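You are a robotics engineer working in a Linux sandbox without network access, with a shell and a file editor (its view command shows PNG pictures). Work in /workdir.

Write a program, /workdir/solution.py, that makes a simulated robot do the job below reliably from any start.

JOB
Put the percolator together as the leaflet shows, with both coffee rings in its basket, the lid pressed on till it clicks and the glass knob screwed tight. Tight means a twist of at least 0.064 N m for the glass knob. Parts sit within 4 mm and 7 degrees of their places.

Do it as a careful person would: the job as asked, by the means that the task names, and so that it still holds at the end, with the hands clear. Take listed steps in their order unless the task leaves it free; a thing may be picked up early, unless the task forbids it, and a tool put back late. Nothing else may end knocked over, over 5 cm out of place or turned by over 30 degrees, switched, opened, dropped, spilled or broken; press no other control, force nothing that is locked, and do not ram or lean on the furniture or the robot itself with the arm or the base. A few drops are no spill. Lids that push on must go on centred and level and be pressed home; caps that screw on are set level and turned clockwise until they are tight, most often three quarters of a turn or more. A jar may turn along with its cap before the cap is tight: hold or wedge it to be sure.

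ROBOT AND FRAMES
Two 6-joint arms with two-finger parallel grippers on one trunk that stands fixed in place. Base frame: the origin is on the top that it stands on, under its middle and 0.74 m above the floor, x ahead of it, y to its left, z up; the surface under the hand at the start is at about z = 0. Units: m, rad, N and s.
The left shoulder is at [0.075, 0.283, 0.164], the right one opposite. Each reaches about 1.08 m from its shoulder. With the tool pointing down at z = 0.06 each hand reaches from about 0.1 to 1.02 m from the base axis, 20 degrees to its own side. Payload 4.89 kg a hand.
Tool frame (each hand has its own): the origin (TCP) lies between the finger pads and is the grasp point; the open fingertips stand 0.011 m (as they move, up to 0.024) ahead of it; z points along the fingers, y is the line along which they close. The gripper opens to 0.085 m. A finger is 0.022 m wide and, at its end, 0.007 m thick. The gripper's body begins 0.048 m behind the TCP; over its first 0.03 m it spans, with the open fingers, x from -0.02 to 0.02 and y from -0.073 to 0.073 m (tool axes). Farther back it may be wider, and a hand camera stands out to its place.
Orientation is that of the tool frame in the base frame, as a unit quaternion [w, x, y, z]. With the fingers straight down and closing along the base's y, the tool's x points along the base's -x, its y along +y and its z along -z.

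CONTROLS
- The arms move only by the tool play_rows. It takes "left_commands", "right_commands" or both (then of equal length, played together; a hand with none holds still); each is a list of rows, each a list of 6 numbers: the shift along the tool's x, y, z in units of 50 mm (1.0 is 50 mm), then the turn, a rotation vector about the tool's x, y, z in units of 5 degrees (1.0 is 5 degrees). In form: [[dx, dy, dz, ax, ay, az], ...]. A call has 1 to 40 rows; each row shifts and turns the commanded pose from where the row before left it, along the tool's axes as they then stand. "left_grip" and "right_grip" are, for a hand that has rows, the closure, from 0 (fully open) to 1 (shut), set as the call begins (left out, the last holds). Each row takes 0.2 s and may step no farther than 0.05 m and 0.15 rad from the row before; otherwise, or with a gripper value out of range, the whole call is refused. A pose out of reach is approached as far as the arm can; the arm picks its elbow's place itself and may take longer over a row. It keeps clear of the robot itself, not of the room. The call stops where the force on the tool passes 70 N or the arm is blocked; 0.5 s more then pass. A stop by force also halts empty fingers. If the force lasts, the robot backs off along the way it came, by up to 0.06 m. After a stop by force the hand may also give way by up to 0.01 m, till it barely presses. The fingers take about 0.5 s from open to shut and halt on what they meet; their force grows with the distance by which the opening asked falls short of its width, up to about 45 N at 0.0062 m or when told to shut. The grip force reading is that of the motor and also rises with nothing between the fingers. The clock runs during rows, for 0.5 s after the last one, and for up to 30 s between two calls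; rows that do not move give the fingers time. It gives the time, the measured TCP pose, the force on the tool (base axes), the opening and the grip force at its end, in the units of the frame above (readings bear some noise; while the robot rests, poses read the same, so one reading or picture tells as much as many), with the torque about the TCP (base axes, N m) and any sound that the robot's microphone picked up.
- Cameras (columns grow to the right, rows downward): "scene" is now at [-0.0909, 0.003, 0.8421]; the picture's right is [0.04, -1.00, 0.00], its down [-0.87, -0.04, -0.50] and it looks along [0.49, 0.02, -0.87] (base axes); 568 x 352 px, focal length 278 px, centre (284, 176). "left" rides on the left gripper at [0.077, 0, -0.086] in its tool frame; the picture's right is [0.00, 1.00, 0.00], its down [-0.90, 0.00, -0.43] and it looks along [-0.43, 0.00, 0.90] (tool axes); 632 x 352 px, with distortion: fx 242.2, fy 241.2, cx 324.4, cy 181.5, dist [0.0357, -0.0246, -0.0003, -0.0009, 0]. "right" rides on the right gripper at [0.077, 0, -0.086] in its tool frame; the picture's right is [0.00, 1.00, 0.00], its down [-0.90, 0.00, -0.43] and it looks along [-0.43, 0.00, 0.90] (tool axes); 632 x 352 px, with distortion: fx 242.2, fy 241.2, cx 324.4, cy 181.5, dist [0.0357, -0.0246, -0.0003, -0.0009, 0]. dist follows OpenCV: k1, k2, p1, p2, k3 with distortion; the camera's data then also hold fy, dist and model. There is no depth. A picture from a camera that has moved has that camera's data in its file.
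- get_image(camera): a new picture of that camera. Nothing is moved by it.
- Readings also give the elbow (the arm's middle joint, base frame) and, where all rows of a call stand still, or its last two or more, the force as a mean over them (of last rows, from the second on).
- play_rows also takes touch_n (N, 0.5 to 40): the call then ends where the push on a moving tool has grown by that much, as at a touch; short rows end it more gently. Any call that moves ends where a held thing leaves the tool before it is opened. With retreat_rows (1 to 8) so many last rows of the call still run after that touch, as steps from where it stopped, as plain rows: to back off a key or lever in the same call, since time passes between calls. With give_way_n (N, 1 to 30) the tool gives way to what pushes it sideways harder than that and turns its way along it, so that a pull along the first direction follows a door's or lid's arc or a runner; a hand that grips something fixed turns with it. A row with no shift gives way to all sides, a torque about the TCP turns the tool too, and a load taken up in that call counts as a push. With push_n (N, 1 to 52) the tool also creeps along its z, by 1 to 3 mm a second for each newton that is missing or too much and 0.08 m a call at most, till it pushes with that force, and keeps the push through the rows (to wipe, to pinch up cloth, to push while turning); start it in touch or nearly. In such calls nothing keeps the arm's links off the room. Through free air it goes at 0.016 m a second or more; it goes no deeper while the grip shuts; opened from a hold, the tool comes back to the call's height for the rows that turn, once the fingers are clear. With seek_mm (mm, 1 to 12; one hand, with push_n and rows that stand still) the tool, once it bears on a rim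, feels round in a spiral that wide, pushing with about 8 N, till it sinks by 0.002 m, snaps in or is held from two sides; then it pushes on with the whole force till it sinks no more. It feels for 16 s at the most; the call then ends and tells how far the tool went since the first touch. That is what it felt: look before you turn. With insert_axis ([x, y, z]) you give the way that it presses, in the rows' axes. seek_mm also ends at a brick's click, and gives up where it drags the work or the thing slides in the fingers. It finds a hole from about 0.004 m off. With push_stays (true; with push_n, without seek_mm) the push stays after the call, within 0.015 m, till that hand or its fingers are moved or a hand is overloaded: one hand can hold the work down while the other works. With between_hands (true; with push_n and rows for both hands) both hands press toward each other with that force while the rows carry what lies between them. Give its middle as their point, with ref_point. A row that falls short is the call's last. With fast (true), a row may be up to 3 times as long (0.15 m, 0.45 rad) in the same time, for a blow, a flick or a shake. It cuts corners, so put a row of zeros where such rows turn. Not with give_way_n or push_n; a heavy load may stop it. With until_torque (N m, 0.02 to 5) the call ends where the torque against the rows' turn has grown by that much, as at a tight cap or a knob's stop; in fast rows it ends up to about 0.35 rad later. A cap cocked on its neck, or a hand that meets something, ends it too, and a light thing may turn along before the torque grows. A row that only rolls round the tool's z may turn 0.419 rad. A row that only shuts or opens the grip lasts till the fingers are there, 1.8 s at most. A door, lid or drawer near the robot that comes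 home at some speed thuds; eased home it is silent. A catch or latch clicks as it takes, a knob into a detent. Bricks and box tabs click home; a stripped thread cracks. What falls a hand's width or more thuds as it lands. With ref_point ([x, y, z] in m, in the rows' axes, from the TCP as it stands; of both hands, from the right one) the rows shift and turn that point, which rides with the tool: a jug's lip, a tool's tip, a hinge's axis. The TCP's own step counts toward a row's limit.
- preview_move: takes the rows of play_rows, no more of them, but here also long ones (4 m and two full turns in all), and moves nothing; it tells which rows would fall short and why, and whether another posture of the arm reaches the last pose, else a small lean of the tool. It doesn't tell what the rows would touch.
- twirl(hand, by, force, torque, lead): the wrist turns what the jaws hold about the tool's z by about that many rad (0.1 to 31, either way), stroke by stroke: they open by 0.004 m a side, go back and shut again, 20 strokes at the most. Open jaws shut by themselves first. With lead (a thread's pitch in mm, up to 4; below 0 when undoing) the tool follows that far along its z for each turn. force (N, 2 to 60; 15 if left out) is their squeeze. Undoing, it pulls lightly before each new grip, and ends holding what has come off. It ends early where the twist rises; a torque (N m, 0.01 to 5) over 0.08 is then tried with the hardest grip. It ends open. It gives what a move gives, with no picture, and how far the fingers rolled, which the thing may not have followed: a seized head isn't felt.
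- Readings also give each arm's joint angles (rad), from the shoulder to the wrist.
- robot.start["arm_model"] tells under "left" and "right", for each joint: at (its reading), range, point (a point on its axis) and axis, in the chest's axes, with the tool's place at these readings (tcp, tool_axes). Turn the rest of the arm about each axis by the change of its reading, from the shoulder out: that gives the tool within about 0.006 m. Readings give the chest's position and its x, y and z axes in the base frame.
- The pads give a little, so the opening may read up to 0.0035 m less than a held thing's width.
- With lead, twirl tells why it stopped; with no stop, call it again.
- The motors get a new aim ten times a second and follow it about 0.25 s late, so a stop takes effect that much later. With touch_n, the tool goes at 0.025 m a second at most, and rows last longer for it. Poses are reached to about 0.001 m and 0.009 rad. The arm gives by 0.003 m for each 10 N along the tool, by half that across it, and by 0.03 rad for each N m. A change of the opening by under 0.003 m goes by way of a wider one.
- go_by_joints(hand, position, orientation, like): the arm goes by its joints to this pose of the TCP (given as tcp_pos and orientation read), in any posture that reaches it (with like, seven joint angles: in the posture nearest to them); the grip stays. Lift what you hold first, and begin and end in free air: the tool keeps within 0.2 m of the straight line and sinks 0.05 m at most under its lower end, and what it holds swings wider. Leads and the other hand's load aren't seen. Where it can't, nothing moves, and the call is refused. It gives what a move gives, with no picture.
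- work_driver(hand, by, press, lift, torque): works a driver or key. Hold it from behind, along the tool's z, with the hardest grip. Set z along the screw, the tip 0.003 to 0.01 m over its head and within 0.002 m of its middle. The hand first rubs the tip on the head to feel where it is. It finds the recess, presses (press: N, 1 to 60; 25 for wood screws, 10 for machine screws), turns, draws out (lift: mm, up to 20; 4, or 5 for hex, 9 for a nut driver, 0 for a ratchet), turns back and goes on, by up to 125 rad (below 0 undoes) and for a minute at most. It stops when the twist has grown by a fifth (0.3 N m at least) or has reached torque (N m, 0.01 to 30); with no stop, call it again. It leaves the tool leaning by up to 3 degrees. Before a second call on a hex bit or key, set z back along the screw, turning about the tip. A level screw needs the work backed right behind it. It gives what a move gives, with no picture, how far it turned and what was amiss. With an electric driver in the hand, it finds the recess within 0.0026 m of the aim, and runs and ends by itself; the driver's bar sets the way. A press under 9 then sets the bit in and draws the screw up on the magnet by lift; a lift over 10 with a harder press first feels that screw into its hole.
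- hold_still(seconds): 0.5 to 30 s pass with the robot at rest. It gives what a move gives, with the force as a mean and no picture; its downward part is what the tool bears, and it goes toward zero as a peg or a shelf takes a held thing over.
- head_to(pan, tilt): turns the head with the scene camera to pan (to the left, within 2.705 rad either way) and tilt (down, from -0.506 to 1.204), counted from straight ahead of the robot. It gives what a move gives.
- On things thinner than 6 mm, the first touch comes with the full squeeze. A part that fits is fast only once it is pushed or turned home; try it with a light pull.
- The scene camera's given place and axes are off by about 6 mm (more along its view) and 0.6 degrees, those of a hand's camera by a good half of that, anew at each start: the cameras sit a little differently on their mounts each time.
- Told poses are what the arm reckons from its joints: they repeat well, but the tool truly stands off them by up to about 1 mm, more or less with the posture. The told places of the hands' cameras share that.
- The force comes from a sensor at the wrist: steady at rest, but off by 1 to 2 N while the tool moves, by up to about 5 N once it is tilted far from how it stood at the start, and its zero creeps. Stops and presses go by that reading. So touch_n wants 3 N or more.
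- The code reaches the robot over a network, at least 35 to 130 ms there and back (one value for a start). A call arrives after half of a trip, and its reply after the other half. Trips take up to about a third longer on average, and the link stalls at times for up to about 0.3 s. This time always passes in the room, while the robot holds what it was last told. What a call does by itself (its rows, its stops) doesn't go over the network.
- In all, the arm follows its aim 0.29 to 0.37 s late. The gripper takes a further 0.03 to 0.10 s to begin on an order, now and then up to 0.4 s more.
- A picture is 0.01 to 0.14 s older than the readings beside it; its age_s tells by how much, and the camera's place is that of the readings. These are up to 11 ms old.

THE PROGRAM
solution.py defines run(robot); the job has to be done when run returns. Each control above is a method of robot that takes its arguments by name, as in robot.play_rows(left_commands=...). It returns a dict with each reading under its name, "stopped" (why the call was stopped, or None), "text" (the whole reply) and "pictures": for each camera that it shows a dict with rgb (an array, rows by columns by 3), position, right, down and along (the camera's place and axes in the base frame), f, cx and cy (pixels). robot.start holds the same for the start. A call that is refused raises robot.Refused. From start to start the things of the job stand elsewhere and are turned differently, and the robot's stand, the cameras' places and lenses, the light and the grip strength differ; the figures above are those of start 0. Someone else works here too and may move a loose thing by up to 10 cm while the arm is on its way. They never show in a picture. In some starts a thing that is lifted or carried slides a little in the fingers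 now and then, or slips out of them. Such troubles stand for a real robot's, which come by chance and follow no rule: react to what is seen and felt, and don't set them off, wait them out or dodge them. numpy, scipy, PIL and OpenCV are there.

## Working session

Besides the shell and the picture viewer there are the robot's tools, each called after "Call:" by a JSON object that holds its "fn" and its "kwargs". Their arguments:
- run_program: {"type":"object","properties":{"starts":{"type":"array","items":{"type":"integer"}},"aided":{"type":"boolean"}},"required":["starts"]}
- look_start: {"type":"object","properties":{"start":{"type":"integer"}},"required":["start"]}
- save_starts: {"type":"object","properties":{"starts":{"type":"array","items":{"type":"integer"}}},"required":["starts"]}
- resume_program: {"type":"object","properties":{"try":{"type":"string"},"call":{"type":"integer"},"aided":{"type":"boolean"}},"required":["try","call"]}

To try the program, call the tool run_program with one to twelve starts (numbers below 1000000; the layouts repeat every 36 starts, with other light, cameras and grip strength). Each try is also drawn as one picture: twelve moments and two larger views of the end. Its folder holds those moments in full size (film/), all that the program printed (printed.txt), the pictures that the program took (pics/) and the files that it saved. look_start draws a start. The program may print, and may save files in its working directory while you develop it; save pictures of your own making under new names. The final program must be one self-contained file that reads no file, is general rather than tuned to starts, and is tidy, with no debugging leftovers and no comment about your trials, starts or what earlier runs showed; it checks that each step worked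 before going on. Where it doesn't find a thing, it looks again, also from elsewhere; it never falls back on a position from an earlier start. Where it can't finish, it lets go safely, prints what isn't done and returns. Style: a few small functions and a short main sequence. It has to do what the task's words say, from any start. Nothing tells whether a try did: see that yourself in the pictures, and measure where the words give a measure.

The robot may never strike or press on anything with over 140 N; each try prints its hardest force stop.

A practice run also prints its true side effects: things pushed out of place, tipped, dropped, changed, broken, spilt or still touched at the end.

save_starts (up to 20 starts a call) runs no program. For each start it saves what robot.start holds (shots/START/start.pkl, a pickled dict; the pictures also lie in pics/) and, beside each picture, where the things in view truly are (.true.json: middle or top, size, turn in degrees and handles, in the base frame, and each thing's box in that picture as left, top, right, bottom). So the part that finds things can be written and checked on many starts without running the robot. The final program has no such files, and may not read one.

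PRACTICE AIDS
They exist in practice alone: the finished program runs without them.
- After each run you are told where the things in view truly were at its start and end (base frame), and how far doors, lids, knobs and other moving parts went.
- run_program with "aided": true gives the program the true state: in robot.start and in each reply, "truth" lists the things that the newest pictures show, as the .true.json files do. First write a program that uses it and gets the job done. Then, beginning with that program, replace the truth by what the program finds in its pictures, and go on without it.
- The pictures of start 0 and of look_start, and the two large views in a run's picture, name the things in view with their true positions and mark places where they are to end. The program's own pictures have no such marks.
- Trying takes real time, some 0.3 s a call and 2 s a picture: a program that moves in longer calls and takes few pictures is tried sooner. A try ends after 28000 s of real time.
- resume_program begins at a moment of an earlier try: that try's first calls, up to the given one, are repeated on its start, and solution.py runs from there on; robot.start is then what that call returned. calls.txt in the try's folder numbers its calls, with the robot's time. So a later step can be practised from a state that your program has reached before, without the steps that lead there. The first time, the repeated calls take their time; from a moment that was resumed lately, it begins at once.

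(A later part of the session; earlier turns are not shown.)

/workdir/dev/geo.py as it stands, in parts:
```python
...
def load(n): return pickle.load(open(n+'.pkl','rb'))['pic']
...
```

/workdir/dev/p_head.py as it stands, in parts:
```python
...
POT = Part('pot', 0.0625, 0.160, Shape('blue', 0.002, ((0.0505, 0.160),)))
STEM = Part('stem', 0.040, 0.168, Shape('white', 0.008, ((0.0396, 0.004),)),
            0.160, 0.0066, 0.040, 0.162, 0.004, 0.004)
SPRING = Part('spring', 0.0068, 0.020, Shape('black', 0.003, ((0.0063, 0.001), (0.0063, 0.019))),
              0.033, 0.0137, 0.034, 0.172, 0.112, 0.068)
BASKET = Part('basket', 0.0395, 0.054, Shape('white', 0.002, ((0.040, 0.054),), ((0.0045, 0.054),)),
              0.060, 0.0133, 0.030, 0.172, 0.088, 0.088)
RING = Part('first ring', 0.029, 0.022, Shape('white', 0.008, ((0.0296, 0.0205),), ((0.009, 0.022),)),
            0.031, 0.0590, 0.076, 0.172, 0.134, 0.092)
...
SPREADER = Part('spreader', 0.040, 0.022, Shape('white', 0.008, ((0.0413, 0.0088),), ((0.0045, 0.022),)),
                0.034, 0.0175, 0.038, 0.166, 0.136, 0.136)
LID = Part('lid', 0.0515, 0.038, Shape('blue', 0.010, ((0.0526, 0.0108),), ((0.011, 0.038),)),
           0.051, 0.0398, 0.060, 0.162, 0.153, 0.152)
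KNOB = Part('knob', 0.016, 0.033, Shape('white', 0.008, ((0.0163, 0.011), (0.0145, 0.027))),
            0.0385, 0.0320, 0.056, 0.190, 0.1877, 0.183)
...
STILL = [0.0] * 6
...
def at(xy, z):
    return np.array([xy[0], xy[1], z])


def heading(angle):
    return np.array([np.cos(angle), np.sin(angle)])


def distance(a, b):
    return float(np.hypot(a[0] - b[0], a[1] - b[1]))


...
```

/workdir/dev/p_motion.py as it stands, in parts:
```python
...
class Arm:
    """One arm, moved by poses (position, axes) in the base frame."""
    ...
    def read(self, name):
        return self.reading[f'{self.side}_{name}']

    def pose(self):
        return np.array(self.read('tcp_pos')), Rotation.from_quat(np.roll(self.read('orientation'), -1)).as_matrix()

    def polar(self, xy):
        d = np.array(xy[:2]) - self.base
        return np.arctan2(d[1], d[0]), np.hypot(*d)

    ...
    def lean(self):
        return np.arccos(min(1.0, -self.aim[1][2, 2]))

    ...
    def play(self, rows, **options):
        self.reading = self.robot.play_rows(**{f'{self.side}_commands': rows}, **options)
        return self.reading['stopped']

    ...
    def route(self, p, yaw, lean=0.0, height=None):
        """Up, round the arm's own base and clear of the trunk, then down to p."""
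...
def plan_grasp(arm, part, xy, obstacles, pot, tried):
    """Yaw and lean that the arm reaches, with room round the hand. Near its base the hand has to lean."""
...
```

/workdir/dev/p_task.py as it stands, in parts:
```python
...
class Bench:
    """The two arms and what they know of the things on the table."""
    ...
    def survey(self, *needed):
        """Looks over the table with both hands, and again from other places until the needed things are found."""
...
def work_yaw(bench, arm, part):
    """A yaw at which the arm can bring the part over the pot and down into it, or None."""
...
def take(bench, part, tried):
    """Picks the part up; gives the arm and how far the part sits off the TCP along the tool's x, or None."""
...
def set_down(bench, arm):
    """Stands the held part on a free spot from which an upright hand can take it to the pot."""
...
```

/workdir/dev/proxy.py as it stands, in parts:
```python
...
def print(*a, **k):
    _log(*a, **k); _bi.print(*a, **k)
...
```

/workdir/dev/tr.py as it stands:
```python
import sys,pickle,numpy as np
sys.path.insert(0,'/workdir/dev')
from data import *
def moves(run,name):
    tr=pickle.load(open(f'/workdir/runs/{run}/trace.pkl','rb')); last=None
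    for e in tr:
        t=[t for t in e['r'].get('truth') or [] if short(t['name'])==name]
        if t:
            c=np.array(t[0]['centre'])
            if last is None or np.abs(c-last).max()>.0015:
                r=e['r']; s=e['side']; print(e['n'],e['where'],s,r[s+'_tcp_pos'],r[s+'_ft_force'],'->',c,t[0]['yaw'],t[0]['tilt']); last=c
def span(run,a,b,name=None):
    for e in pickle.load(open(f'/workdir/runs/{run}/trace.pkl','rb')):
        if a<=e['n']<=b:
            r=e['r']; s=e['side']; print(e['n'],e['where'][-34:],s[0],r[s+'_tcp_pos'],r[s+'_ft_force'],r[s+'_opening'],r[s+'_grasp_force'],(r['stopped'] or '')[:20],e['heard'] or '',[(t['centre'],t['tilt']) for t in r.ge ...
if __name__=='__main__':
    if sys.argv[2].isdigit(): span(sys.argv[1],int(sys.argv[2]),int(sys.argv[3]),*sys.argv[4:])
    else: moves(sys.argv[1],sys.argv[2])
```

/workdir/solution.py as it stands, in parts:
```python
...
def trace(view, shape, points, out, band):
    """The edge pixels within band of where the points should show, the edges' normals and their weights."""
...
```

Call:
{"fn": "run_program", "kwargs": {"starts": [16,18,19,20,22,24,25,26,27,28,29,30], "aided": true}}

```text
start 16: the program ran to its end; ended at 654 s after 399 calls; force stops 0; side effects: none; picture: runs/022_start16/film.png
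truly, at the start (base frame, m): percolator pot middle [0.183, -0.061, 0.08], turned -83.0 degrees; pump stem middle [0.105, 0.124, 0.084], turned 107.0 degrees; basket spring middle [0.328, 0.387, 0.01], turned 173.0 degrees; coffee basket middle [0.081, 0.234, 0.027], turned -179.0 degrees; coffee filter ring middle [0.295, 0.105, 0.011], turned -17.0 degrees; coffee filter ring middle [0.314, 0.309, 0.011], turned -175.0 degrees; spreader plate middle [0.186, -0.246, 0.011], turned -44.0 degrees; percolator lid middle [0.333, -0.353, 0.019], turned -173.0 degrees; glass knob middle [0.378, -0.104, 0.016], turned 148.0 degrees; percolator leaflet middle [0.596, 0.048, 0.133], turned -86.0 degrees
truly, at the end (base frame, m): percolator pot middle [0.184, -0.06, 0.08], turned -81.0 degrees; pump stem middle [0.181, -0.045, 0.088], turned 103.0 degrees; coffee basket middle [0.181, -0.045, 0.115], turned -179.0 degrees; coffee filter ring middle [0.181, -0.045, 0.103], turned -59.0 degrees; coffee filter ring middle [0.181, -0.044, 0.125], turned 121.0 degrees; spreader plate middle [0.18, -0.045, 0.147], turned -8.0 degrees; percolator lid middle [0.182, -0.045, 0.171], turned -105.0 degrees; glass knob middle [0.182, -0.045, 0.199], turned 153.0 degrees; percolator leaflet middle [0.596, 0.048, 0.133], turned -86.0 degrees
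The percolator is put together.

start 18: the program ran to its end; ended at 828 s after 480 calls; force stops 0; side effects: none; picture: runs/022_start18/film.png
truly, at the start (base frame, m): percolator pot middle [0.161, -0.034, 0.08], turned 86.0 degrees; pump stem middle [0.075, 0.132, 0.084], turned -101.0 degrees; coffee basket middle [0.316, 0.353, 0.027], turned 131.0 degrees; coffee filter ring middle [0.364, -0.051, 0.011], turned -127.0 degrees; coffee filter ring middle [0.096, 0.263, 0.011], turned 94.0 degrees; spreader plate middle [0.189, -0.248, 0.011], turned -178.0 degrees; percolator lid middle [0.315, -0.283, 0.019], turned 79.0 degrees; glass knob middle [0.235, -0.43, 0.016], turned -116.0 degrees; percolator leaflet middle [0.531, 0.103, 0.133], turned -93.0 degrees
truly, at the end (base frame, m): percolator pot middle [0.161, -0.033, 0.08], turned 84.0 degrees; spreader plate middle [0.159, -0.048, 0.147], turned 100.0 degrees; percolator lid middle [0.16, -0.049, 0.171], turned 130.0 degrees; glass knob middle [0.16, -0.049, 0.199], turned -28.0 degrees; percolator leaflet middle [0.531, 0.103, 0.133], turned -93.0 degrees
The percolator is put together.

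start 19: the program ran to its end; ended at 738 s after 458 calls; force stops 0; side effects: none; picture: runs/022_start19/film.png
truly, at the start (base frame, m): percolator pot middle [0.162, -0.059, 0.08], turned 83.0 degrees; pump stem middle [0.336, 0.051, 0.084], turned -134.0 degrees; coffee basket middle [0.462, 0.243, 0.027], turned -41.0 degrees; coffee filter ring middle [0.323, -0.081, 0.011], turned -53.0 degrees; coffee filter ring middle [0.302, 0.291, 0.011], turned 166.0 degrees; spreader plate middle [0.276, -0.301, 0.011], turned 3.0 degrees; glass knob middle [0.159, -0.229, 0.016], turned 168.0 degrees; percolator leaflet middle [0.617, -0.12, 0.133], turned -81.0 degrees
truly, at the end (base frame, m): percolator pot middle [0.162, -0.06, 0.08], turned 83.0 degrees; pump stem middle [0.16, -0.075, 0.088], turned -163.0 degrees; coffee basket middle [0.16, -0.075, 0.115], turned -100.0 degrees; coffee filter ring middle [0.16, -0.075, 0.103], turned -152.0 degrees; coffee filter ring middle [0.16, -0.075, 0.125], turned 103.0 degrees; spreader plate middle [0.16, -0.075, 0.147], turned 75.0 degrees; percolator lid middle [0.16, -0.074, 0.171], turned 34.0 degrees; glass knob middle [0.16, -0.074, 0.199], turned 167.0 degrees; percolator leaflet middle [0.617, -0.12, 0.133], turned -81.0 degrees
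The percolator is put together.

start 20: the program ran to its end; ended at 798 s after 488 calls; force stops 0; side effects: none; picture: runs/022_start20/film.png
truly, at the start (base frame, m): percolator pot middle [0.272, -0.13, 0.08], turned -168.0 degrees; pump stem middle [0.353, 0.103, 0.084], turned 167.0 degrees; basket spring middle [0.261, 0.281, 0.01], turned -12.0 degrees; coffee basket middle [0.16, 0.144, 0.027], turned 119.0 degrees; coffee filter ring middle [0.454, 0.183, 0.011], turned 11.0 degrees; coffee filter ring middle [0.341, 0.23, 0.011], turned 40.0 degrees; spreader plate middle [0.45, -0.112, 0.011], turned 153.0 degrees; percolator lid middle [0.357, -0.451, 0.019], turned 166.0 degrees; glass knob middle [0.223, -0.328, 0.016], turned -9.0 degrees; percolator leaflet middle [0.653, 0.025, 0.133], turned -92.0 degrees
truly, at the end (base frame, m): percolator pot middle [0.273, -0.13, 0.08], turned -167.0 degrees; pump stem middle [0.287, -0.126, 0.088], turned 142.0 degrees; coffee basket middle [0.287, -0.126, 0.115], turned -171.0 degrees; coffee filter ring middle [0.288, -0.128, 0.125], turned -26.0 degrees; coffee filter ring middle [0.288, -0.127, 0.103], turned -9.0 degrees; spreader plate middle [0.287, -0.126, 0.147], turned -134.0 degrees; percolator lid middle [0.288, -0.127, 0.171], turned -129.0 degrees; glass knob middle [0.288, -0.127, 0.2], turned 31.0 degrees
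The percolator is put together.

start 22: the program ran to its end; ended at 710 s after 424 calls; force stops 0; side effects: none; picture: runs/022_start22/film.png
truly, at the start (base frame, m): percolator pot middle [0.304, -0.019, 0.08], turned -62.0 degrees; pump stem middle [0.194, 0.18, 0.084], turned 77.0 degrees; coffee basket middle [0.4, 0.259, 0.027], turned 98.0 degrees; coffee filter ring middle [0.416, 0.157, 0.011], turned 98.0 degrees; coffee filter ring middle [0.271, 0.459, 0.011], turned -92.0 degrees; spreader plate middle [0.124, -0.121, 0.011], turned 47.0 degrees; percolator lid middle [0.314, -0.349, 0.019], turned 1.0 degrees; percolator leaflet middle [0.578, 0.061, 0.133], turned -93.0 degrees
truly, at the end (base frame, m): percolator pot middle [0.304, -0.018, 0.08], turned -66.0 degrees; pump stem middle [0.297, -0.004, 0.088], turned 59.0 degrees; coffee basket middle [0.298, -0.004, 0.115], turned 53.0 degrees; coffee filter ring middle [0.299, -0.005, 0.103], turned 65.0 degrees; coffee filter ring middle [0.298, -0.004, 0.125], turned 161.0 degrees; spreader plate middle [0.297, -0.005, 0.147], turned 39.0 degrees; percolator lid middle [0.298, -0.005, 0.171], turned 56.0 degrees; glass knob middle [0.298, -0.005, 0.2], turned -83.0 degrees; percolator leaflet middle [0.578, 0.061, 0.133], turned -93.0 degrees
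The percolator is put together.

start 24: the program ran to its end; ended at 621 s after 371 calls; force stops 0; side effects: none; picture: runs/022_start24/film.png
truly, at the start (base frame, m): percolator pot middle [0.348, 0.074, 0.08], turned 167.0 degrees; pump stem middle [0.18, 0.085, 0.084], turned 87.0 degrees; basket spring middle [0.359, 0.235, 0.01], turned -23.0 degrees; coffee basket middle [0.469, 0.399, 0.027], turned 172.0 degrees; coffee filter ring middle [0.29, 0.229, 0.011], turned 58.0 degrees; coffee filter ring middle [0.358, 0.46, 0.011], turned -114.0 degrees; spreader plate middle [0.12, -0.055, 0.011], turned 24.0 degrees; percolator lid middle [0.344, -0.199, 0.019], turned 98.0 degrees; glass knob middle [0.052, -0.243, 0.016], turned 67.0 degrees; percolator leaflet middle [0.579, 0.021, 0.133], turned -89.0 degrees
truly, at the end (base frame, m): percolator pot middle [0.349, 0.074, 0.08], turned 167.0 degrees; pump stem middle [0.363, 0.071, 0.088], turned 103.0 degrees; coffee basket middle [0.363, 0.07, 0.115], turned 123.0 degrees; coffee filter ring middle [0.364, 0.071, 0.125], turned 47.0 degrees; coffee filter ring middle [0.363, 0.071, 0.103], turned -174.0 degrees; spreader plate middle [0.363, 0.071, 0.147], turned 8.0 degrees; percolator lid middle [0.363, 0.071, 0.171], turned 124.0 degrees; glass knob middle [0.363, 0.071, 0.2], turned 28.0 degrees; percolator leaflet middle [0.579, 0.021, 0.133], turned -89.0 degrees
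The percolator is put together.

start 25: the program ran to its end; ended at 679 s after 427 calls; force stops 0; side effects: none; picture: runs/022_start25/film.png
truly, at the start (base frame, m): percolator pot middle [0.344, -0.083, 0.08], turned 80.0 degrees; pump stem middle [0.036, 0.151, 0.084], turned -163.0 degrees; coffee basket middle [0.267, 0.093, 0.027], turned 44.0 degrees; coffee filter ring middle [0.28, 0.206, 0.011], turned 108.0 degrees; coffee filter ring middle [0.287, 0.35, 0.011], turned 165.0 degrees; spreader plate middle [0.11, -0.084, 0.011], turned -127.0 degrees; percolator lid middle [0.475, -0.297, 0.019], turned 85.0 degrees; percolator leaflet middle [0.564, 0.089, 0.133], turned -91.0 degrees
truly, at the end (base frame, m): percolator pot middle [0.344, -0.083, 0.08], turned 80.0 degrees; pump stem middle [0.34, -0.098, 0.088], turned -147.0 degrees; coffee basket middle [0.341, -0.098, 0.115], turned 34.0 degrees; coffee filter ring middle [0.341, -0.098, 0.103], turned 90.0 degrees; coffee filter ring middle [0.341, -0.098, 0.125], turned 83.0 degrees; spreader plate middle [0.341, -0.097, 0.147], turned -150.0 degrees; percolator lid middle [0.341, -0.098, 0.171], turned 117.0 degrees; glass knob middle [0.341, -0.098, 0.199], turned 137.0 degrees; percolator leaflet middle [0.564, 0.089, 0.133], turned -91.0 degrees
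The percolator is put together.

start 26: the program ran to its end; ended at 680 s after 427 calls; force stops 0; side effects: none; picture: runs/022_start26/film.png
truly, at the start (base frame, m): percolator pot middle [0.31, -0.045, 0.08], turned -142.0 degrees; pump stem middle [0.303, 0.158, 0.084], turned 87.0 degrees; coffee basket middle [0.412, 0.125, 0.027], turned 92.0 degrees; coffee filter ring middle [0.192, 0.118, 0.011], turned 174.0 degrees; coffee filter ring middle [0.084, 0.214, 0.011], turned 173.0 degrees; spreader plate middle [0.105, -0.166, 0.011], turned 120.0 degrees; percolator lid middle [0.346, -0.283, 0.019], turned -116.0 degrees; glass knob middle [0.249, -0.398, 0.016], turned -42.0 degrees; percolator leaflet middle [0.602, -0.055, 0.133], turned -87.0 degrees
truly, at the end (base frame, m): percolator pot middle [0.311, -0.045, 0.08], turned -142.0 degrees; pump stem middle [0.322, -0.036, 0.088], turned 64.0 degrees; coffee basket middle [0.322, -0.036, 0.115], turned 46.0 degrees; coffee filter ring middle [0.324, -0.037, 0.103], turned 170.0 degrees; coffee filter ring middle [0.322, -0.036, 0.125], turned 168.0 degrees; spreader plate middle [0.321, -0.036, 0.147], turned 109.0 degrees; percolator lid middle [0.322, -0.035, 0.171], turned -69.0 degrees; glass knob middle [0.322, -0.035, 0.199], turned 26.0 degrees; percolator leaflet middle [0.602, -0.055, 0.133], turned -87.0 degrees
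The percolator is put together.

start 27: the program ran to its end; ended at 675 s after 400 calls; force stops 0; side effects: none; picture: runs/022_start27/film.png
truly, at the start (base frame, m): percolator pot middle [0.204, -0.036, 0.08], turned 109.0 degrees; pump stem middle [0.189, 0.203, 0.084], turned -175.0 degrees; basket spring middle [0.36, 0.061, 0.01], turned -160.0 degrees; coffee basket middle [0.36, 0.304, 0.027], turned 135.0 degrees; coffee filter ring middle [0.383, 0.141, 0.011], turned 89.0 degrees; coffee filter ring middle [0.3, 0.437, 0.011], turned 113.0 degrees; spreader plate middle [0.227, -0.402, 0.011], turned 166.0 degrees; percolator lid middle [0.409, -0.153, 0.019], turned -161.0 degrees; glass knob middle [0.347, -0.298, 0.016], turned -66.0 degrees; percolator leaflet middle [0.609, 0.052, 0.133], turned -90.0 degrees
truly, at the end (base frame, m): percolator pot middle [0.204, -0.036, 0.08], turned 108.0 degrees; pump stem middle [0.209, -0.051, 0.088], turned 156.0 degrees; coffee basket middle [0.209, -0.05, 0.115], turned 76.0 degrees; coffee filter ring middle [0.209, -0.05, 0.103], turned 48.0 degrees; coffee filter ring middle [0.208, -0.05, 0.125], turned 12.0 degrees; spreader plate middle [0.209, -0.05, 0.147], turned -117.0 degrees; percolator lid middle [0.209, -0.051, 0.171], turned -132.0 degrees; glass knob middle [0.209, -0.051, 0.199], turned -35.0 degrees; percolator leaflet middle [0.609, 0.052, 0.133], turned -90.0 degrees
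The percolator is put together.

start 28: the program ran to its end; ended at 622 s after 376 calls; force stops 0; side effects: none; picture: runs/022_start28/film.png
truly, at the start (base frame, m): percolator pot middle [0.362, -0.036, 0.08], turned -29.0 degrees; pump stem middle [0.364, 0.154, 0.084], turned 160.0 degrees; basket spring middle [0.502, 0.344, 0.01], turned 65.0 degrees; coffee basket middle [0.42, 0.275, 0.027], turned 8.0 degrees; coffee filter ring middle [0.19, 0.098, 0.011], turned -121.0 degrees; coffee filter ring middle [0.267, 0.282, 0.011], turned -166.0 degrees; spreader plate middle [0.356, -0.199, 0.011], turned 90.0 degrees; percolator lid middle [0.443, -0.371, 0.019], turned -168.0 degrees; glass knob middle [0.163, -0.091, 0.016], turned -25.0 degrees; percolator leaflet middle [0.655, -0.085, 0.133], turned -90.0 degrees
truly, at the end (base frame, m): percolator pot middle [0.363, -0.036, 0.08], turned -28.0 degrees; pump stem middle [0.349, -0.029, 0.088], turned 140.0 degrees; coffee basket middle [0.349, -0.029, 0.115], turned -34.0 degrees; coffee filter ring middle [0.349, -0.029, 0.103], turned -111.0 degrees; coffee filter ring middle [0.349, -0.029, 0.125], turned 140.0 degrees; spreader plate middle [0.348, -0.029, 0.147], turned 67.0 degrees; percolator lid middle [0.35, -0.029, 0.171], turned -117.0 degrees; glass knob middle [0.35, -0.029, 0.199], turned -54.0 degrees; percolator leaflet middle [0.655, -0.085, 0.133], turned -90.0 degrees
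The percolator is put together.

start 29: the program ran to its end; ended at 675 s after 407 calls; force stops 0; side effects: none; picture: runs/022_start29/film.png
truly, at the start (base frame, m): percolator pot middle [0.238, 0.093, 0.08], turned 166.0 degrees; pump stem middle [0.433, 0.076, 0.084], turned -100.0 degrees; basket spring middle [0.395, 0.355, 0.01], turned -179.0 degrees; coffee basket middle [0.426, 0.212, 0.027], turned 78.0 degrees; coffee filter ring middle [0.241, 0.298, 0.011], turned -39.0 degrees; coffee filter ring middle [0.398, 0.473, 0.011], turned 25.0 degrees; spreader plate middle [0.263, -0.264, 0.011], turned -50.0 degrees; percolator lid middle [0.378, -0.091, 0.019], turned 94.0 degrees; glass knob middle [0.371, -0.295, 0.016], turned 14.0 degrees; percolator leaflet middle [0.631, 0.019, 0.133], turned -85.0 degrees
truly, at the end (base frame, m): percolator pot middle [0.238, 0.093, 0.08], turned 166.0 degrees; pump stem middle [0.251, 0.089, 0.088], turned -111.0 degrees; spreader plate middle [0.252, 0.09, 0.147], turned 1.0 degrees; percolator lid middle [0.252, 0.089, 0.171], turned 163.0 degrees; glass knob middle [0.252, 0.089, 0.199], turned 55.0 degrees
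The percolator is put together.

start 30: the program ran to its end; ended at 601 s after 372 calls; force stops 0; side effects: none; picture: runs/022_start30/film.png
truly, at the start (base frame, m): percolator pot middle [0.181, -0.026, 0.08], turned 163.0 degrees; pump stem middle [0.357, 0.259, 0.084], turned 106.0 degrees; basket spring middle [0.444, 0.25, 0.01], turned -161.0 degrees; coffee basket middle [0.2, 0.378, 0.027], turned 47.0 degrees; coffee filter ring middle [0.323, 0.122, 0.011], turned 150.0 degrees; coffee filter ring middle [0.317, 0.389, 0.011], turned 65.0 degrees; spreader plate middle [0.432, -0.28, 0.011], turned -39.0 degrees; percolator lid middle [0.418, -0.07, 0.019], turned 169.0 degrees; glass knob middle [0.229, -0.235, 0.016], turned 24.0 degrees; percolator leaflet middle [0.642, -0.041, 0.133], turned -95.0 degrees
truly, at the end (base frame, m): percolator pot middle [0.181, -0.026, 0.08], turned 164.0 degrees; pump stem middle [0.195, -0.03, 0.088], turned 54.0 degrees; coffee basket middle [0.195, -0.031, 0.115], turned -53.0 degrees; coffee filter ring middle [0.195, -0.03, 0.103], turned 127.0 degrees; coffee filter ring middle [0.195, -0.031, 0.125], turned -21.0 degrees; spreader plate middle [0.194, -0.031, 0.147], turned 8.0 degrees; percolator lid middle [0.195, -0.031, 0.171], turned -163.0 degrees; glass knob middle [0.195, -0.031, 0.199], turned 44.0 degrees; percolator leaflet middle [0.642, -0.041, 0.133], turned -95.0 degrees
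The percolator is put together.
```

```bash
cd /workdir && mkdir -p dev/ver && cat dev/p_head.py dev/p_motion.py dev/p_vision.py dev/p_task.py > dev/ver/v022.py && cat > dev/rep.py <<'E'
import sys,glob,re,collections,numpy as np
S=collections.defaultdict(list)
for d in sorted(sum([glob.glob(f'/workdir/runs/{p}*') for p in sys.argv[1:]],[])):
    L=open(d+'/log.txt').read().split('\n'); out=[]
    for l in L:
        m=re.search(r'see (\w+) (\w+) h (\S+) s (\S+) q (\S+) (NONE|shift \S+) ?(?:err \[(\S+), (\S+)\])?',l)
        if m:
            if m[6]=='NONE': out.append(l.strip()[:100])
            else: S[m[1],m[2]].append((float(m[4]),float(m[5]),float(m[7] or 'nan'),float(m[8] or 'nan')))
        elif 'calib views' in l: S['calib',''].append((float(l.split()[2]),float(l.split()[4]),0,0))
        elif re.search(r'(take|hover).*-> None|-> False|plan_grasp.*None|left the tool|thud|pop|crack|Stopped|Traceback|Error|passed|blocked',l): out.append(re.sub(r'fit_part|torque.*','',l.strip())[:130])
        elif 'screw_knob' in l and '->' in l: S['knob','torque z'].append((abs(float(l.split(',')[-1].strip(' ]'))),float(l.split(']')[0].split(',')[-1]),0,0))
    n=sum('locate' in l for l in L)
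    print(d.split('/')[-1],'locates',n,'setdowns',sum('set_down' in l and '->' in l for l in L),*out,sep=' | ' if len(out)<2 else '\n    ')
for k,v in sorted(S.items()):
    v=np.array(v); print(*k,len(v),'s min %.2f med %.2f q min %.3f'%(v[:,0].min(),np.median(v[:,0]),v[:,1].min()),'x %.1f±%.1f (%.1f) y %.1f±%.1f (%.1f)'%tuple(f for c in (2,3) for f in (np.nanmean(v[:,c]),np.nanstd(v[:,c]),np.nanmax(abs(v[:,c])))))
E
python dev/rep.py 022
```

```text
022_start16 | locates | 2 | setdowns | 2
022_start18
    locates
    3
    setdowns
    4
    #331 see approach spreader h 0.075 s 0.05 q 0.11 NONE err [-47.2, 4.3] z 0.0 tilt 0
    #331 take spreader -> None
022_start19 | locates | 2 | setdowns | 4
022_start20
    locates
    4
    setdowns
    4
    #201 t=302.4 [basket]>hover>travel [0.2318, -0.0096, 0.344] w=0.0 ['heard: thud'] the held thing left the tool; the commanded p
    #201 hover left -> None
    #245 hover left -> None
    #247 t=390.3 [basket]>set_down>let_go>grip [0.3212, -0.175, 0.2808] w=0.025 ['heard: thud']
022_start22 | locates | 2 | setdowns | 3
022_start24 | locates | 2 | setdowns | 1
022_start25 | locates | 2 | setdowns | 3
022_start26 | locates | 2 | setdowns | 3
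022_start27 | locates | 2 | setdowns | 2
022_start28 | locates | 2 | setdowns | 1
022_start29
    locates
    3
    setdowns
    1
    #311 see approach lid h 0.092 s 0.03 q 0.06 NONE err [35.8, 40.8] z 0.0 tilt 0
    #311 take lid -> None
022_start30 | locates | 2 | setdowns | 1
approach basket 48 s min 0.35 med 0.77 q min 0.170 x 0.4±0.9 (2.7) y -0.2±0.8 (2.1)
approach knob 57 s min 0.64 med 0.78 q min 0.610 x -0.2±0.5 (1.2) y 0.0±0.5 (1.8)
approach lid 41 s min 0.82 med 0.89 q min 0.660 x -0.5±0.4 (1.2) y -0.2±0.7 (1.8)
approach ring 93 s min 0.20 med 0.70 q min 0.300 x 0.1±0.5 (1.9) y 0.1±0.5 (2.1)
approach spreader 50 s min 0.23 med 0.78 q min 0.340 x -0.4±0.6 (1.5) y 0.1±0.7 (1.6)
approach spring 54 s min 0.51 med 0.66 q min 0.650 x -0.3±0.4 (1.5) y 0.1±0.5 (1.2)
approach stem 36 s min 0.35 med 0.62 q min 0.480 x -0.3±0.5 (1.6) y 0.3±0.6 (1.8)
calib  24 s min 12.00 med 12.00 q min 0.240 x 0.0±0.0 (0.0) y 0.0±0.0 (0.0)
hover lid 12 s min 0.67 med 0.79 q min 0.220 x 0.1±0.3 (0.6) y -0.1±0.5 (1.1)
hover pot 84 s min 0.51 med 0.70 q min 0.480 x 0.4±0.5 (1.6) y -0.0±0.6 (1.5)
insert pot 36 s min 0.20 med 0.31 q min 0.390 x -0.2±0.5 (1.3) y 0.0±0.4 (0.8)
knob torque z 12 s min 0.05 med 0.11 q min 0.221 x 0.0±0.0 (0.0) y 0.0±0.0 (0.0)
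sits_right basket 36 s min 0.82 med 0.88 q min 0.650 x -0.3±0.4 (1.4) y -0.1±0.4 (0.9)
sits_right knob 12 s min 0.63 med 0.69 q min 0.640 x 0.0±0.5 (0.8) y -0.1±0.5 (0.9)
sits_right lid 12 s min 0.63 med 0.84 q min 0.460 x -0.6±0.3 (1.1) y -0.0±0.5 (1.5)
sits_right spreader 12 s min 0.89 med 0.93 q min 0.860 x -0.5±0.5 (1.4) y -0.0±0.6 (1.5)
sits_right stem 24 s min 0.87 med 0.90 q min 0.870 x 0.5±0.4 (1.4) y 0.1±0.5 (0.9)
```

```bash
cd /workdir && sed -n '/take basket -> (/,/sits_right left basket/p' runs/022_start20/log.txt | grep -v "force on the tool changed" | cut -c1-175 | head -50; python dev/tr.py 022_start20 199 203 basket;  python dev/tr.py 022_start20 240 249 basket; grep -h "screw_knob .* ->" runs/022*/log.txt | cut -c1-100; grep -h "see.* s 0.[12]" runs/022*/log.txt | grep approach
```

```text
#199 take basket -> (left, 0.0002564)
   #201 t=302.4 fit_part[basket]>hover>travel [0.2318, -0.0096, 0.344] w=0.0 ['heard: thud'] the held thing left the tool; the commanded p
#201 hover left -> None
#204 set_down left -> None
#226 locate -> {spreader:[0.4506, -0.1126], first ring:[0.3416, 0.2294], second ring:[0.4537, 0.1831], pot:[0.2865, -0.1268], lid:[0.3565, -0.4519], basket:[0.1148, 0.1746], k
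#227 plan_grasp left basket -> (-1.603, 0)
   #231 see approach basket h 0.240 s 0.73 q 0.62 shift 0.3 err [-0.2, -0.1] z 0.0 tilt 0
   #233 see approach basket h 0.151 s 0.59 q 0.48 shift 1.9 err [-1.8, -1.0] z 0.0 tilt 0
   #235 see approach basket h 0.100 s 0.46 q 0.33 shift 1.1 err [-1.5, -2.0] z 0.0 tilt 0
#242 take basket -> (left, -8.714e-05)
#245 hover left -> None
   #247 t=390.3 fit_part[basket]>set_down>let_go>grip [0.3212, -0.175, 0.2808] w=0.025 ['heard: thud'] 
#248 set_down left -> None
#270 locate -> {spreader:[0.451, -0.1123], first ring:[0.342, 0.2296], second ring:[0.4542, 0.1833], pot:[0.287, -0.1266], lid:[0.3565, -0.4516], knob:[0.2239, -0.3274], baske
#272 plan_grasp right basket -> (0.3914, 0)
   #276 see approach basket h 0.241 s 0.79 q 0.87 shift 0.3 err [0.6, -0.3] z 0.0 tilt 0
   #278 see approach basket h 0.152 s 0.78 q 0.61 shift 0.1 err [0.8, -0.2] z 0.0 tilt 0
   #280 see approach basket h 0.100 s 0.49 q 0.17 shift 1.5 err [2.2, -0.4] z 0.0 tilt 0
#287 take basket -> (right, 0.0003948)
   #291 see hover pot h 0.279 s 0.70 q 0.61 shift 0.6 err [-0.2, 0.3] z 0.0 tilt 0
#291 hover right -> 0.5456
#296 insert right -> True tcp [0.2869, -0.1258, 0.1479] torque [-0.03, 0.0, 0.03]
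   #300 see sits_right basket h 0.235 s 0.90 q 0.79 shift 1.1 err [-1.0, -0.3] z 0.088 tilt 0
#300 sits_right right basket -> True
#302 plan_grasp left first ring -> (-0.1921, 0)
   #306 see approach ring h 0.212 s 0.80 q 0.63 shift 0.7 err [-0.7, -0.8] z 0.0 tilt 0
   #308 see approach ring h 0.122 s 0.74 q 0.52 shift 0.3 err [-0.7, -0.5] z 0.0 tilt 0
   #310 see approach ring h 0.073 s 0.54 q 0.43 shift 0.2 err [-0.5, -0.5] z 0.0 tilt 0
#317 take first ring -> (left, -0.0004337)
   #321 see hover pot h 0.250 s 0.84 q 0.73 shift 0.1 err [0.3, 0.1] z 0.0 tilt 0
#321 hover left -> -0.9514
   #326 see insert pot h 0.215 s 0.26 q 0.48 shift 0.8 err [-0.1, 0.8] z 0.0 tilt 0
#327 insert left -> True tcp [0.286, -0.1265, 0.1652] torque [-0.09, 0.03, 0.0]
   #331 see sits_right basket h 0.235 s 0.91 q 0.73 shift 0.5 err [-0.4, 0.3] z 0.088 tilt 0
#331 sits_right left first ring -> True
#332 plan_grasp left second ring -> (-0.2473, 0)
   #336 see approach ring h 0.211 s 0.83 q 0.67 shift 0.8 err [0.6, -0.1] z 0.0 tilt 0
   #338 see approach ring h 0.122 s 0.75 q 0.57 shift 0.3 err [0.7, 0.2] z 0.0 tilt 0
   #340 see approach ring h 0.073 s 0.70 q 0.46 shift 0.3 err [0.4, 0.1] z 0.0 tilt 0
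#347 take second ring -> (left, -0.0004585)
   #351 see hover pot h 0.251 s 0.79 q 0.73 shift 0.6 err [0.2, -0.8] z 0.0 tilt 0
#351 hover left -> -0.9516
   #356 see insert pot h 0.216 s 0.25 q 0.48 shift 0.8 err [-0.4, -0.4] z 0.0 tilt 0
#357 insert left -> True tcp [0.2863, -0.1276, 0.1649] torque [-0.13, 0.0, -0.02]
   #361 see sits_right basket h 0.236 s 0.90 q 0.75 shift 0.1 err [-0.5, 0.3] z 0.088 tilt 0
#361 sits_right left second ring -> True
#363 plan_grasp right spreader -> (-0.8039, 0)
   #367 see approach spreader h 0.214 s 0.87 q 0.88 shift 0.8 err [-1.5, 0.0] z 0.0 tilt 0
   #369 see approach spreader h 0.124 s 0.74 q 0.76 shift 0.2 err [-1.3, 0.1] z 0.0 tilt 0
   #371 see approach spreader h 0.075 s 0.46 q 0.56 shift 0.3 err [-1.1, -0.1] z 0.0 tilt 0
199 fit_part[basket]>take>move l [0.1596, 0.1423, 0.0904] [0.2, 0.4, -0.2] 0.0134 25.0   [([0.159, 0.143, 0.057], 0)]
201 fit_part[basket]>hover>travel l [0.2318, -0.0096, 0.344] [0.3, 0.6, -0.3] 0.0 20.2 stopped in row 15 (l ['heard: thud'] [([0.115, 0.175, 0.027], 0)]
203 _part[basket]>set_down>let_go>grip l [0.231, -0.0084, 0.3453] [-0.5, 0.5, 0.4] 0.025 0.1   [([0.115, 0.175, 0.027], 0)]
240 fit_part[basket]>take>feel>move l [0.114, 0.1733, 0.06] [-0.3, 0.4, 1.0] 0.0301 0.0   [([0.115, 0.175, 0.027], 0)]
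241 fit_part[basket]>take>grip l [0.1139, 0.1733, 0.06] [-0.3, 0.5, 1.2] 0.0128 24.5   [([0.114, 0.175, 0.027], 0)]
242 fit_part[basket]>take>move l [0.1142, 0.1736, 0.0899] [-0.3, 0.6, 0.7] 0.0128 24.7   [([0.114, 0.175, 0.057], 0)]
244 fit_part[basket]>hover>travel l [0.3233, -0.1758, 0.3435] [0.0, 0.9, 0.0] 0.0125 24.5   [([0.322, -0.174, 0.304], 1)]
245 fit_part[basket]>hover>travel l [0.3212, -0.1751, 0.2809] [0.2, 1.0, 0.6] 0.0 22.6   [([0.318, -0.174, 0.207], 7)]
247 _part[basket]>set_down>let_go>grip l [0.3212, -0.175, 0.2808] [-0.2, 0.8, 0.6] 0.025 0.0  ['heard: thud'] [([0.615, -0.291, 0.027], 0)]
248 _part[basket]>set_down>let_go>move l [0.3209, -0.175, 0.3308] [-0.1, 0.0, 1.1] 0.025 0.0   [([0.615, -0.291, 0.027], 0)]
249 [basket]>take>survey>make_way>park l [0.4724, 0.3581, 0.3616] [-0.4, 0.5, 0.8] 0.025 0.1   [([0.615, -0.291, 0.027], 0)]
#394 screw_knob right -> True tcp [0.1832, -0.0456, 0.2212] torque [0.04, -0.26, -0.12]
#475 screw_knob right -> True tcp [0.1594, -0.0484, 0.2216] torque [0.27, -0.12, -0.11]
#453 screw_knob right -> True tcp [0.1603, -0.0741, 0.2217] torque [0.07, 0.04, -0.08]
#483 screw_knob right -> True tcp [0.2885, -0.1277, 0.2217] torque [0.03, -0.14, -0.05]
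#419 screw_knob right -> True tcp [0.2981, -0.0046, 0.2216] torque [0.04, -0.1, -0.16]
#366 screw_knob right -> True tcp [0.3639, 0.0711, 0.2222] torque [0.01, 0.05, -0.11]
#422 screw_knob right -> True tcp [0.3412, -0.098, 0.2214] torque [-0.05, -0.07, -0.08]
#422 screw_knob right -> True tcp [0.3217, -0.0352, 0.2217] torque [0.02, 0.05, -0.12]
#395 screw_knob right -> True tcp [0.2093, -0.0505, 0.2222] torque [-0.06, 0.06, -0.11]
#371 screw_knob right -> True tcp [0.3495, -0.0293, 0.2217] torque [0.12, 0.09, -0.1]
#402 screw_knob right -> True tcp [0.2532, 0.0883, 0.2216] torque [0.0, -0.01, -0.08]
#367 screw_knob right -> True tcp [0.1949, -0.03, 0.2219] torque [0.03, 0.05, -0.1]
   #249 see approach ring h 0.066 s 0.27 q 0.59 shift 0.6 err [0.1, -0.5] z 0.0 tilt 0
   #272 see approach ring h 0.072 s 0.20 q 0.30 shift 0.3 err [1.0, -0.4] z 0.0 tilt 0
   #308 see approach spreader h 0.072 s 0.23 q 0.53 shift 0.6 err [-0.5, 0.9] z 0.0 tilt 0
```

```bash
cd /workdir && cat > dev/e10.py <<'E'

def run(robot):
    arm = Arm(robot, 'right')
    def rep(tag):
        T = {t['name'].split()[-1]: t for t in arm.reading['truth']}
        print(tag, arm.read('wrist_torque'), arm.read('ft_force')[2], 'j6 %.3f' % arm.read('joint angles')[6], [T[k]['yaw'] for k in ('knob', 'lid', 'pot') if k in T], T['knob']['foot_top_z'][0])
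    arm.play([STILL] * 4, push_n=16, push_stays=True); rep('start')
    for i in range(9):
        arm.play([[0, 0, 0, 0, 0, np.degrees(0.04) / 5]] + [STILL] * 4, push_n=16, push_stays=True); rep(i)
    arm.play([STILL] * 4); rep('rest')
E
cat dev/p_head.py dev/p_motion.py dev/e10.py > solution.py; python dev/tr.py 022_start20 474 484 | cut -c1-130; python - <<'E'
import pickle,glob
for d in sorted(glob.glob('/workdir/runs/022*')):
    tr=[e for e in pickle.load(open(d+'/trace.pkl','rb')) if e['where'].endswith('screw_knob')]
    j=[e['r']['right_joint angles'][6] for e in tr]
    def y(e):
        T={t['name'].split()[-1]:t['yaw'] for t in e['r']['truth']}; return T.get('knob',0)-T.get('lid',0),T.get('pot')
    print(d[-2:],round(j[1]-j[0]+j[3]-j[2],2),'knob-lid',(y(tr[0])[0]-y(tr[3])[0])%360+360,'pot',y(tr[0])[1],y(tr[3])[1],[e['r']['right_wrist_torque'][2] for e in tr])
E
```

```text
474 fit_part[knob]>screw_knob>travel r [0.2879, -0.1273, 0.2308] [-0.1, 0.7, -0.3] 0.0442 0.2   []
475 fit_part[knob]>screw_knob>travel r [0.2879, -0.1272, 0.2308] [0.0, 0.5, 0.0] 0.0442 0.0   []
476 fit_part[knob]>screw_knob>travel r [0.2877, -0.1278, 0.2352] [-0.3, 0.3, -0.6] 0.0442 0.1   []
477 part[knob]>screw_knob>line_up>move r [0.2877, -0.1276, 0.2335] [0.4, 0.8, -0.3] 0.0442 0.1   []
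478 part[knob]>screw_knob>line_up>move r [0.2887, -0.1279, 0.2294] [0.0, -0.2, 0.1] 0.0442 0.1   []
479 part[knob]>screw_knob>line_up>move r [0.2874, -0.1277, 0.226] [0.1, -0.1, -0.7] 0.0442 0.0   []
480 part[knob]>screw_knob>line_up>move r [0.2879, -0.1276, 0.2237] [-0.4, 0.7, -1.0] 0.0442 0.1   []
481 fit_part[knob]>screw_knob>grip r [0.2877, -0.1276, 0.2239] [-0.7, 0.2, 0.1] 0.0314 24.5   []
482 fit_part[knob]>screw_knob r [0.2878, -0.1275, 0.2239] [-2.9, -1.3, 12.4] 0.0314 24.6   []
483 fit_part[knob]>screw_knob r [0.2885, -0.1277, 0.2217] [-1.1, -0.2, 1.0] 0.0314 24.9 stopped in row 30 (r  []
484 fit_part[knob]>let_go>grip r [0.2884, -0.1277, 0.2217] [-0.9, 0.2, -0.2] 0.0442 0.1   []
16 9.34 knob-lid 536.0 pot -82.0 -81.0 [-0.03, 0.01, -0.02, -0.12]
18 9.33 knob-lid 533.0 pot 86.0 84.0 [-0.01, 0.02, -0.02, -0.11]
19 9.27 knob-lid 530.0 pot 83.0 83.0 [0.01, 0.04, 0.01, -0.08]
20 9.23 knob-lid 530.0 pot -168.0 -167.0 [0.03, 0.06, 0.03, -0.05]
22 9.44 knob-lid 536.0 pot -62.0 -66.0 [-0.01, 0.0, -0.06, -0.16]
24 9.33 knob-lid 534.0 pot 167.0 167.0 [-0.02, -0.01, -0.01, -0.11]
25 9.2 knob-lid 528.0 pot 80.0 80.0 [0.02, 0.03, 0.01, -0.08]
26 9.31 knob-lid 533.0 pot -142.0 -142.0 [0.03, 0.02, -0.01, -0.12]
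27 9.34 knob-lid 535.0 pot 108.0 108.0 [0.02, 0.03, 0.01, -0.11]
28 9.28 knob-lid 531.0 pot -28.0 -28.0 [0.0, 0.03, -0.01, -0.1]
29 9.28 knob-lid 532.0 pot 166.0 166.0 [0.0, 0.03, 0.01, -0.08]
30 9.27 knob-lid 532.0 pot 163.0 164.0 [0.0, 0.02, -0.01, -0.1]
```

Call:
{"fn": "resume_program", "kwargs": {"try": "runs/022_start20", "call": 483, "aided": true}}

```text
start 20: the program ran to its end; ended at 798 s after 11 calls; force stops 0; side effects: perk knob is still touched; picture: runs/023_start20/film.png
truly, at the start (base frame, m): percolator pot middle [0.272, -0.13, 0.08], turned -168.0 degrees; pump stem middle [0.353, 0.103, 0.084], turned 167.0 degrees; basket spring middle [0.261, 0.281, 0.01], turned -12.0 degrees; coffee basket middle [0.16, 0.144, 0.027], turned 119.0 degrees; coffee filter ring middle [0.454, 0.183, 0.011], turned 11.0 degrees; coffee filter ring middle [0.341, 0.23, 0.011], turned 40.0 degrees; spreader plate middle [0.45, -0.112, 0.011], turned 153.0 degrees; percolator lid middle [0.357, -0.451, 0.019], turned 166.0 degrees; glass knob middle [0.223, -0.328, 0.016], turned -9.0 degrees; percolator leaflet middle [0.653, 0.025, 0.133], turned -92.0 degrees
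truly, at the end (base frame, m): percolator pot middle [0.274, -0.13, 0.08], turned -168.0 degrees; pump stem middle [0.287, -0.126, 0.088], turned 141.0 degrees; basket spring middle [0.288, -0.125, 0.078], turned -102.0 degrees; coffee filter ring middle [0.288, -0.127, 0.125], turned -26.0 degrees; coffee filter ring middle [0.288, -0.127, 0.103], turned -10.0 degrees; spreader plate middle [0.288, -0.126, 0.147], turned -135.0 degrees; percolator lid middle [0.288, -0.126, 0.171], turned -134.0 degrees; glass knob middle [0.288, -0.126, 0.199], turned 16.0 degrees; percolator leaflet middle [0.653, 0.025, 0.133], turned -92.0 degrees
start [-0.1, 0.0, -0.07] 16.0 j6 1.248 [31.0, -129.0, -167.0] 0.183
0 [-0.1, -0.01, 0.12] 18.2 j6 1.283 [29.0, -129.0, -167.0] 0.183
1 [-0.08, 0.2, 0.12] 15.7 j6 1.318 [28.0, -129.0, -167.0] 0.183
2 [-0.11, 0.1, 0.12] 16.5 j6 1.361 [25.0, -130.0, -167.0] 0.183
3 [0.01, 0.17, 0.12] 15.8 j6 1.401 [23.0, -130.0, -167.0] 0.183
4 [-0.02, 0.18, 0.1] 15.2 j6 1.438 [21.0, -130.0, -167.0] 0.183
5 [-0.09, -0.05, 0.15] 15.3 j6 1.484 [20.0, -130.0, -167.0] 0.183
6 [-0.14, -0.05, 0.18] 15.2 j6 1.522 [19.0, -131.0, -167.0] 0.183
7 [0.01, 0.15, 0.17] 15.3 j6 1.560 [18.0, -133.0, -168.0] 0.183
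8 [0.0, 0.08, 0.18] 15.4 j6 1.593 [16.0, -134.0, -168.0] 0.183
rest [0.0, 0.12, 0.16] 15.3 j6 1.593 [16.0, -134.0, -168.0] 0.183
```

```bash
cd /workdir
cat > dev/e11.py <<'E'

NAME = lambda t: t['name'].split()[-1].replace('plate', 'spreader')
def run(robot):
    bench = Bench(robot); rng = np.random.default_rng(int(abs(robot.start['left_tcp_pos'][0]) * 1e4)); log = open('log.txt', 'w')
    seen = {}
    def note(truth):
        for t in truth:
            n = NAME(t); xy = np.array(t['centre'][:2])
            if n == 'pot': xy = xy - 0.0147 * heading(np.radians(t['yaw']))
            seen.setdefault(n, (xy, t))
    global pinpoint
    pinpoint = lambda v, s, xy, *a: xy
    Arm.look = lambda s: note(robot.get_image(camera=s.side)['truth'])
    bench.read_views = lambda: None
    bench.survey()
    Arm.look = lambda s: None
    bench.found = {p: seen[p.name.split()[-1]][0] for p in (POT, STEM, SPRING, BASKET, RING, SPREADER, LID, KNOB) if p.name.split()[-1] in seen}
    for part in (KNOB, SPRING, LID, SPREADER, RING, BASKET, STEM):
        if part not in bench.found: continue
        try:
            for i in range(2):
                got = take(bench, part, [])
                if not got or got[0].lean() < .1: break
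                set_down(bench, got[0])
            if not got: continue
        except Trouble: continue
        arm = got[0]; pot = bench.found[POT]; yaw = work_yaw(bench, arm, part); h = rng.choice([0.205, 0.205, 0.285])
        rows = arm.rows(arm.route(at(pot + 0.09 * heading(arm.polar(pot)[0] + np.pi), part.grasp + h), yaw, height=part.grasp + h), 0.04)
        k = int(rng.integers(1, len(rows)))
        arm.play(rows[:k]); p0 = arm.pose()[0]
        arm.play(rows[k:k + 4], **{arm.side + '_grip': 1 - min(.085, part.width + .012) / .085}); arm.aim = arm.pose(); arm.load = None
        arm.play([STILL] * 10)
        ts = [t for s in ('left', 'right', 'scene') for t in robot.get_image(camera=s)['truth'] if NAME(t) == part.name.split()[-1]]
        t = min(ts, key=lambda t: distance(t['centre'], p0)) if ts else None
        print(part.name, 'foot %.2f' % (p0[2] - part.grasp), 'k', k, len(rows), 'topot %.2f' % distance(p0, pot), t and ('went %.2f' % distance(t['centre'], p0), t['tilt'], t['foot_top_z']), file=log, flush=True)
E
cat dev/p_head.py dev/p_motion.py dev/p_vision.py dev/p_task.py dev/e11.py > solution.py
```

```text
(no output)
```

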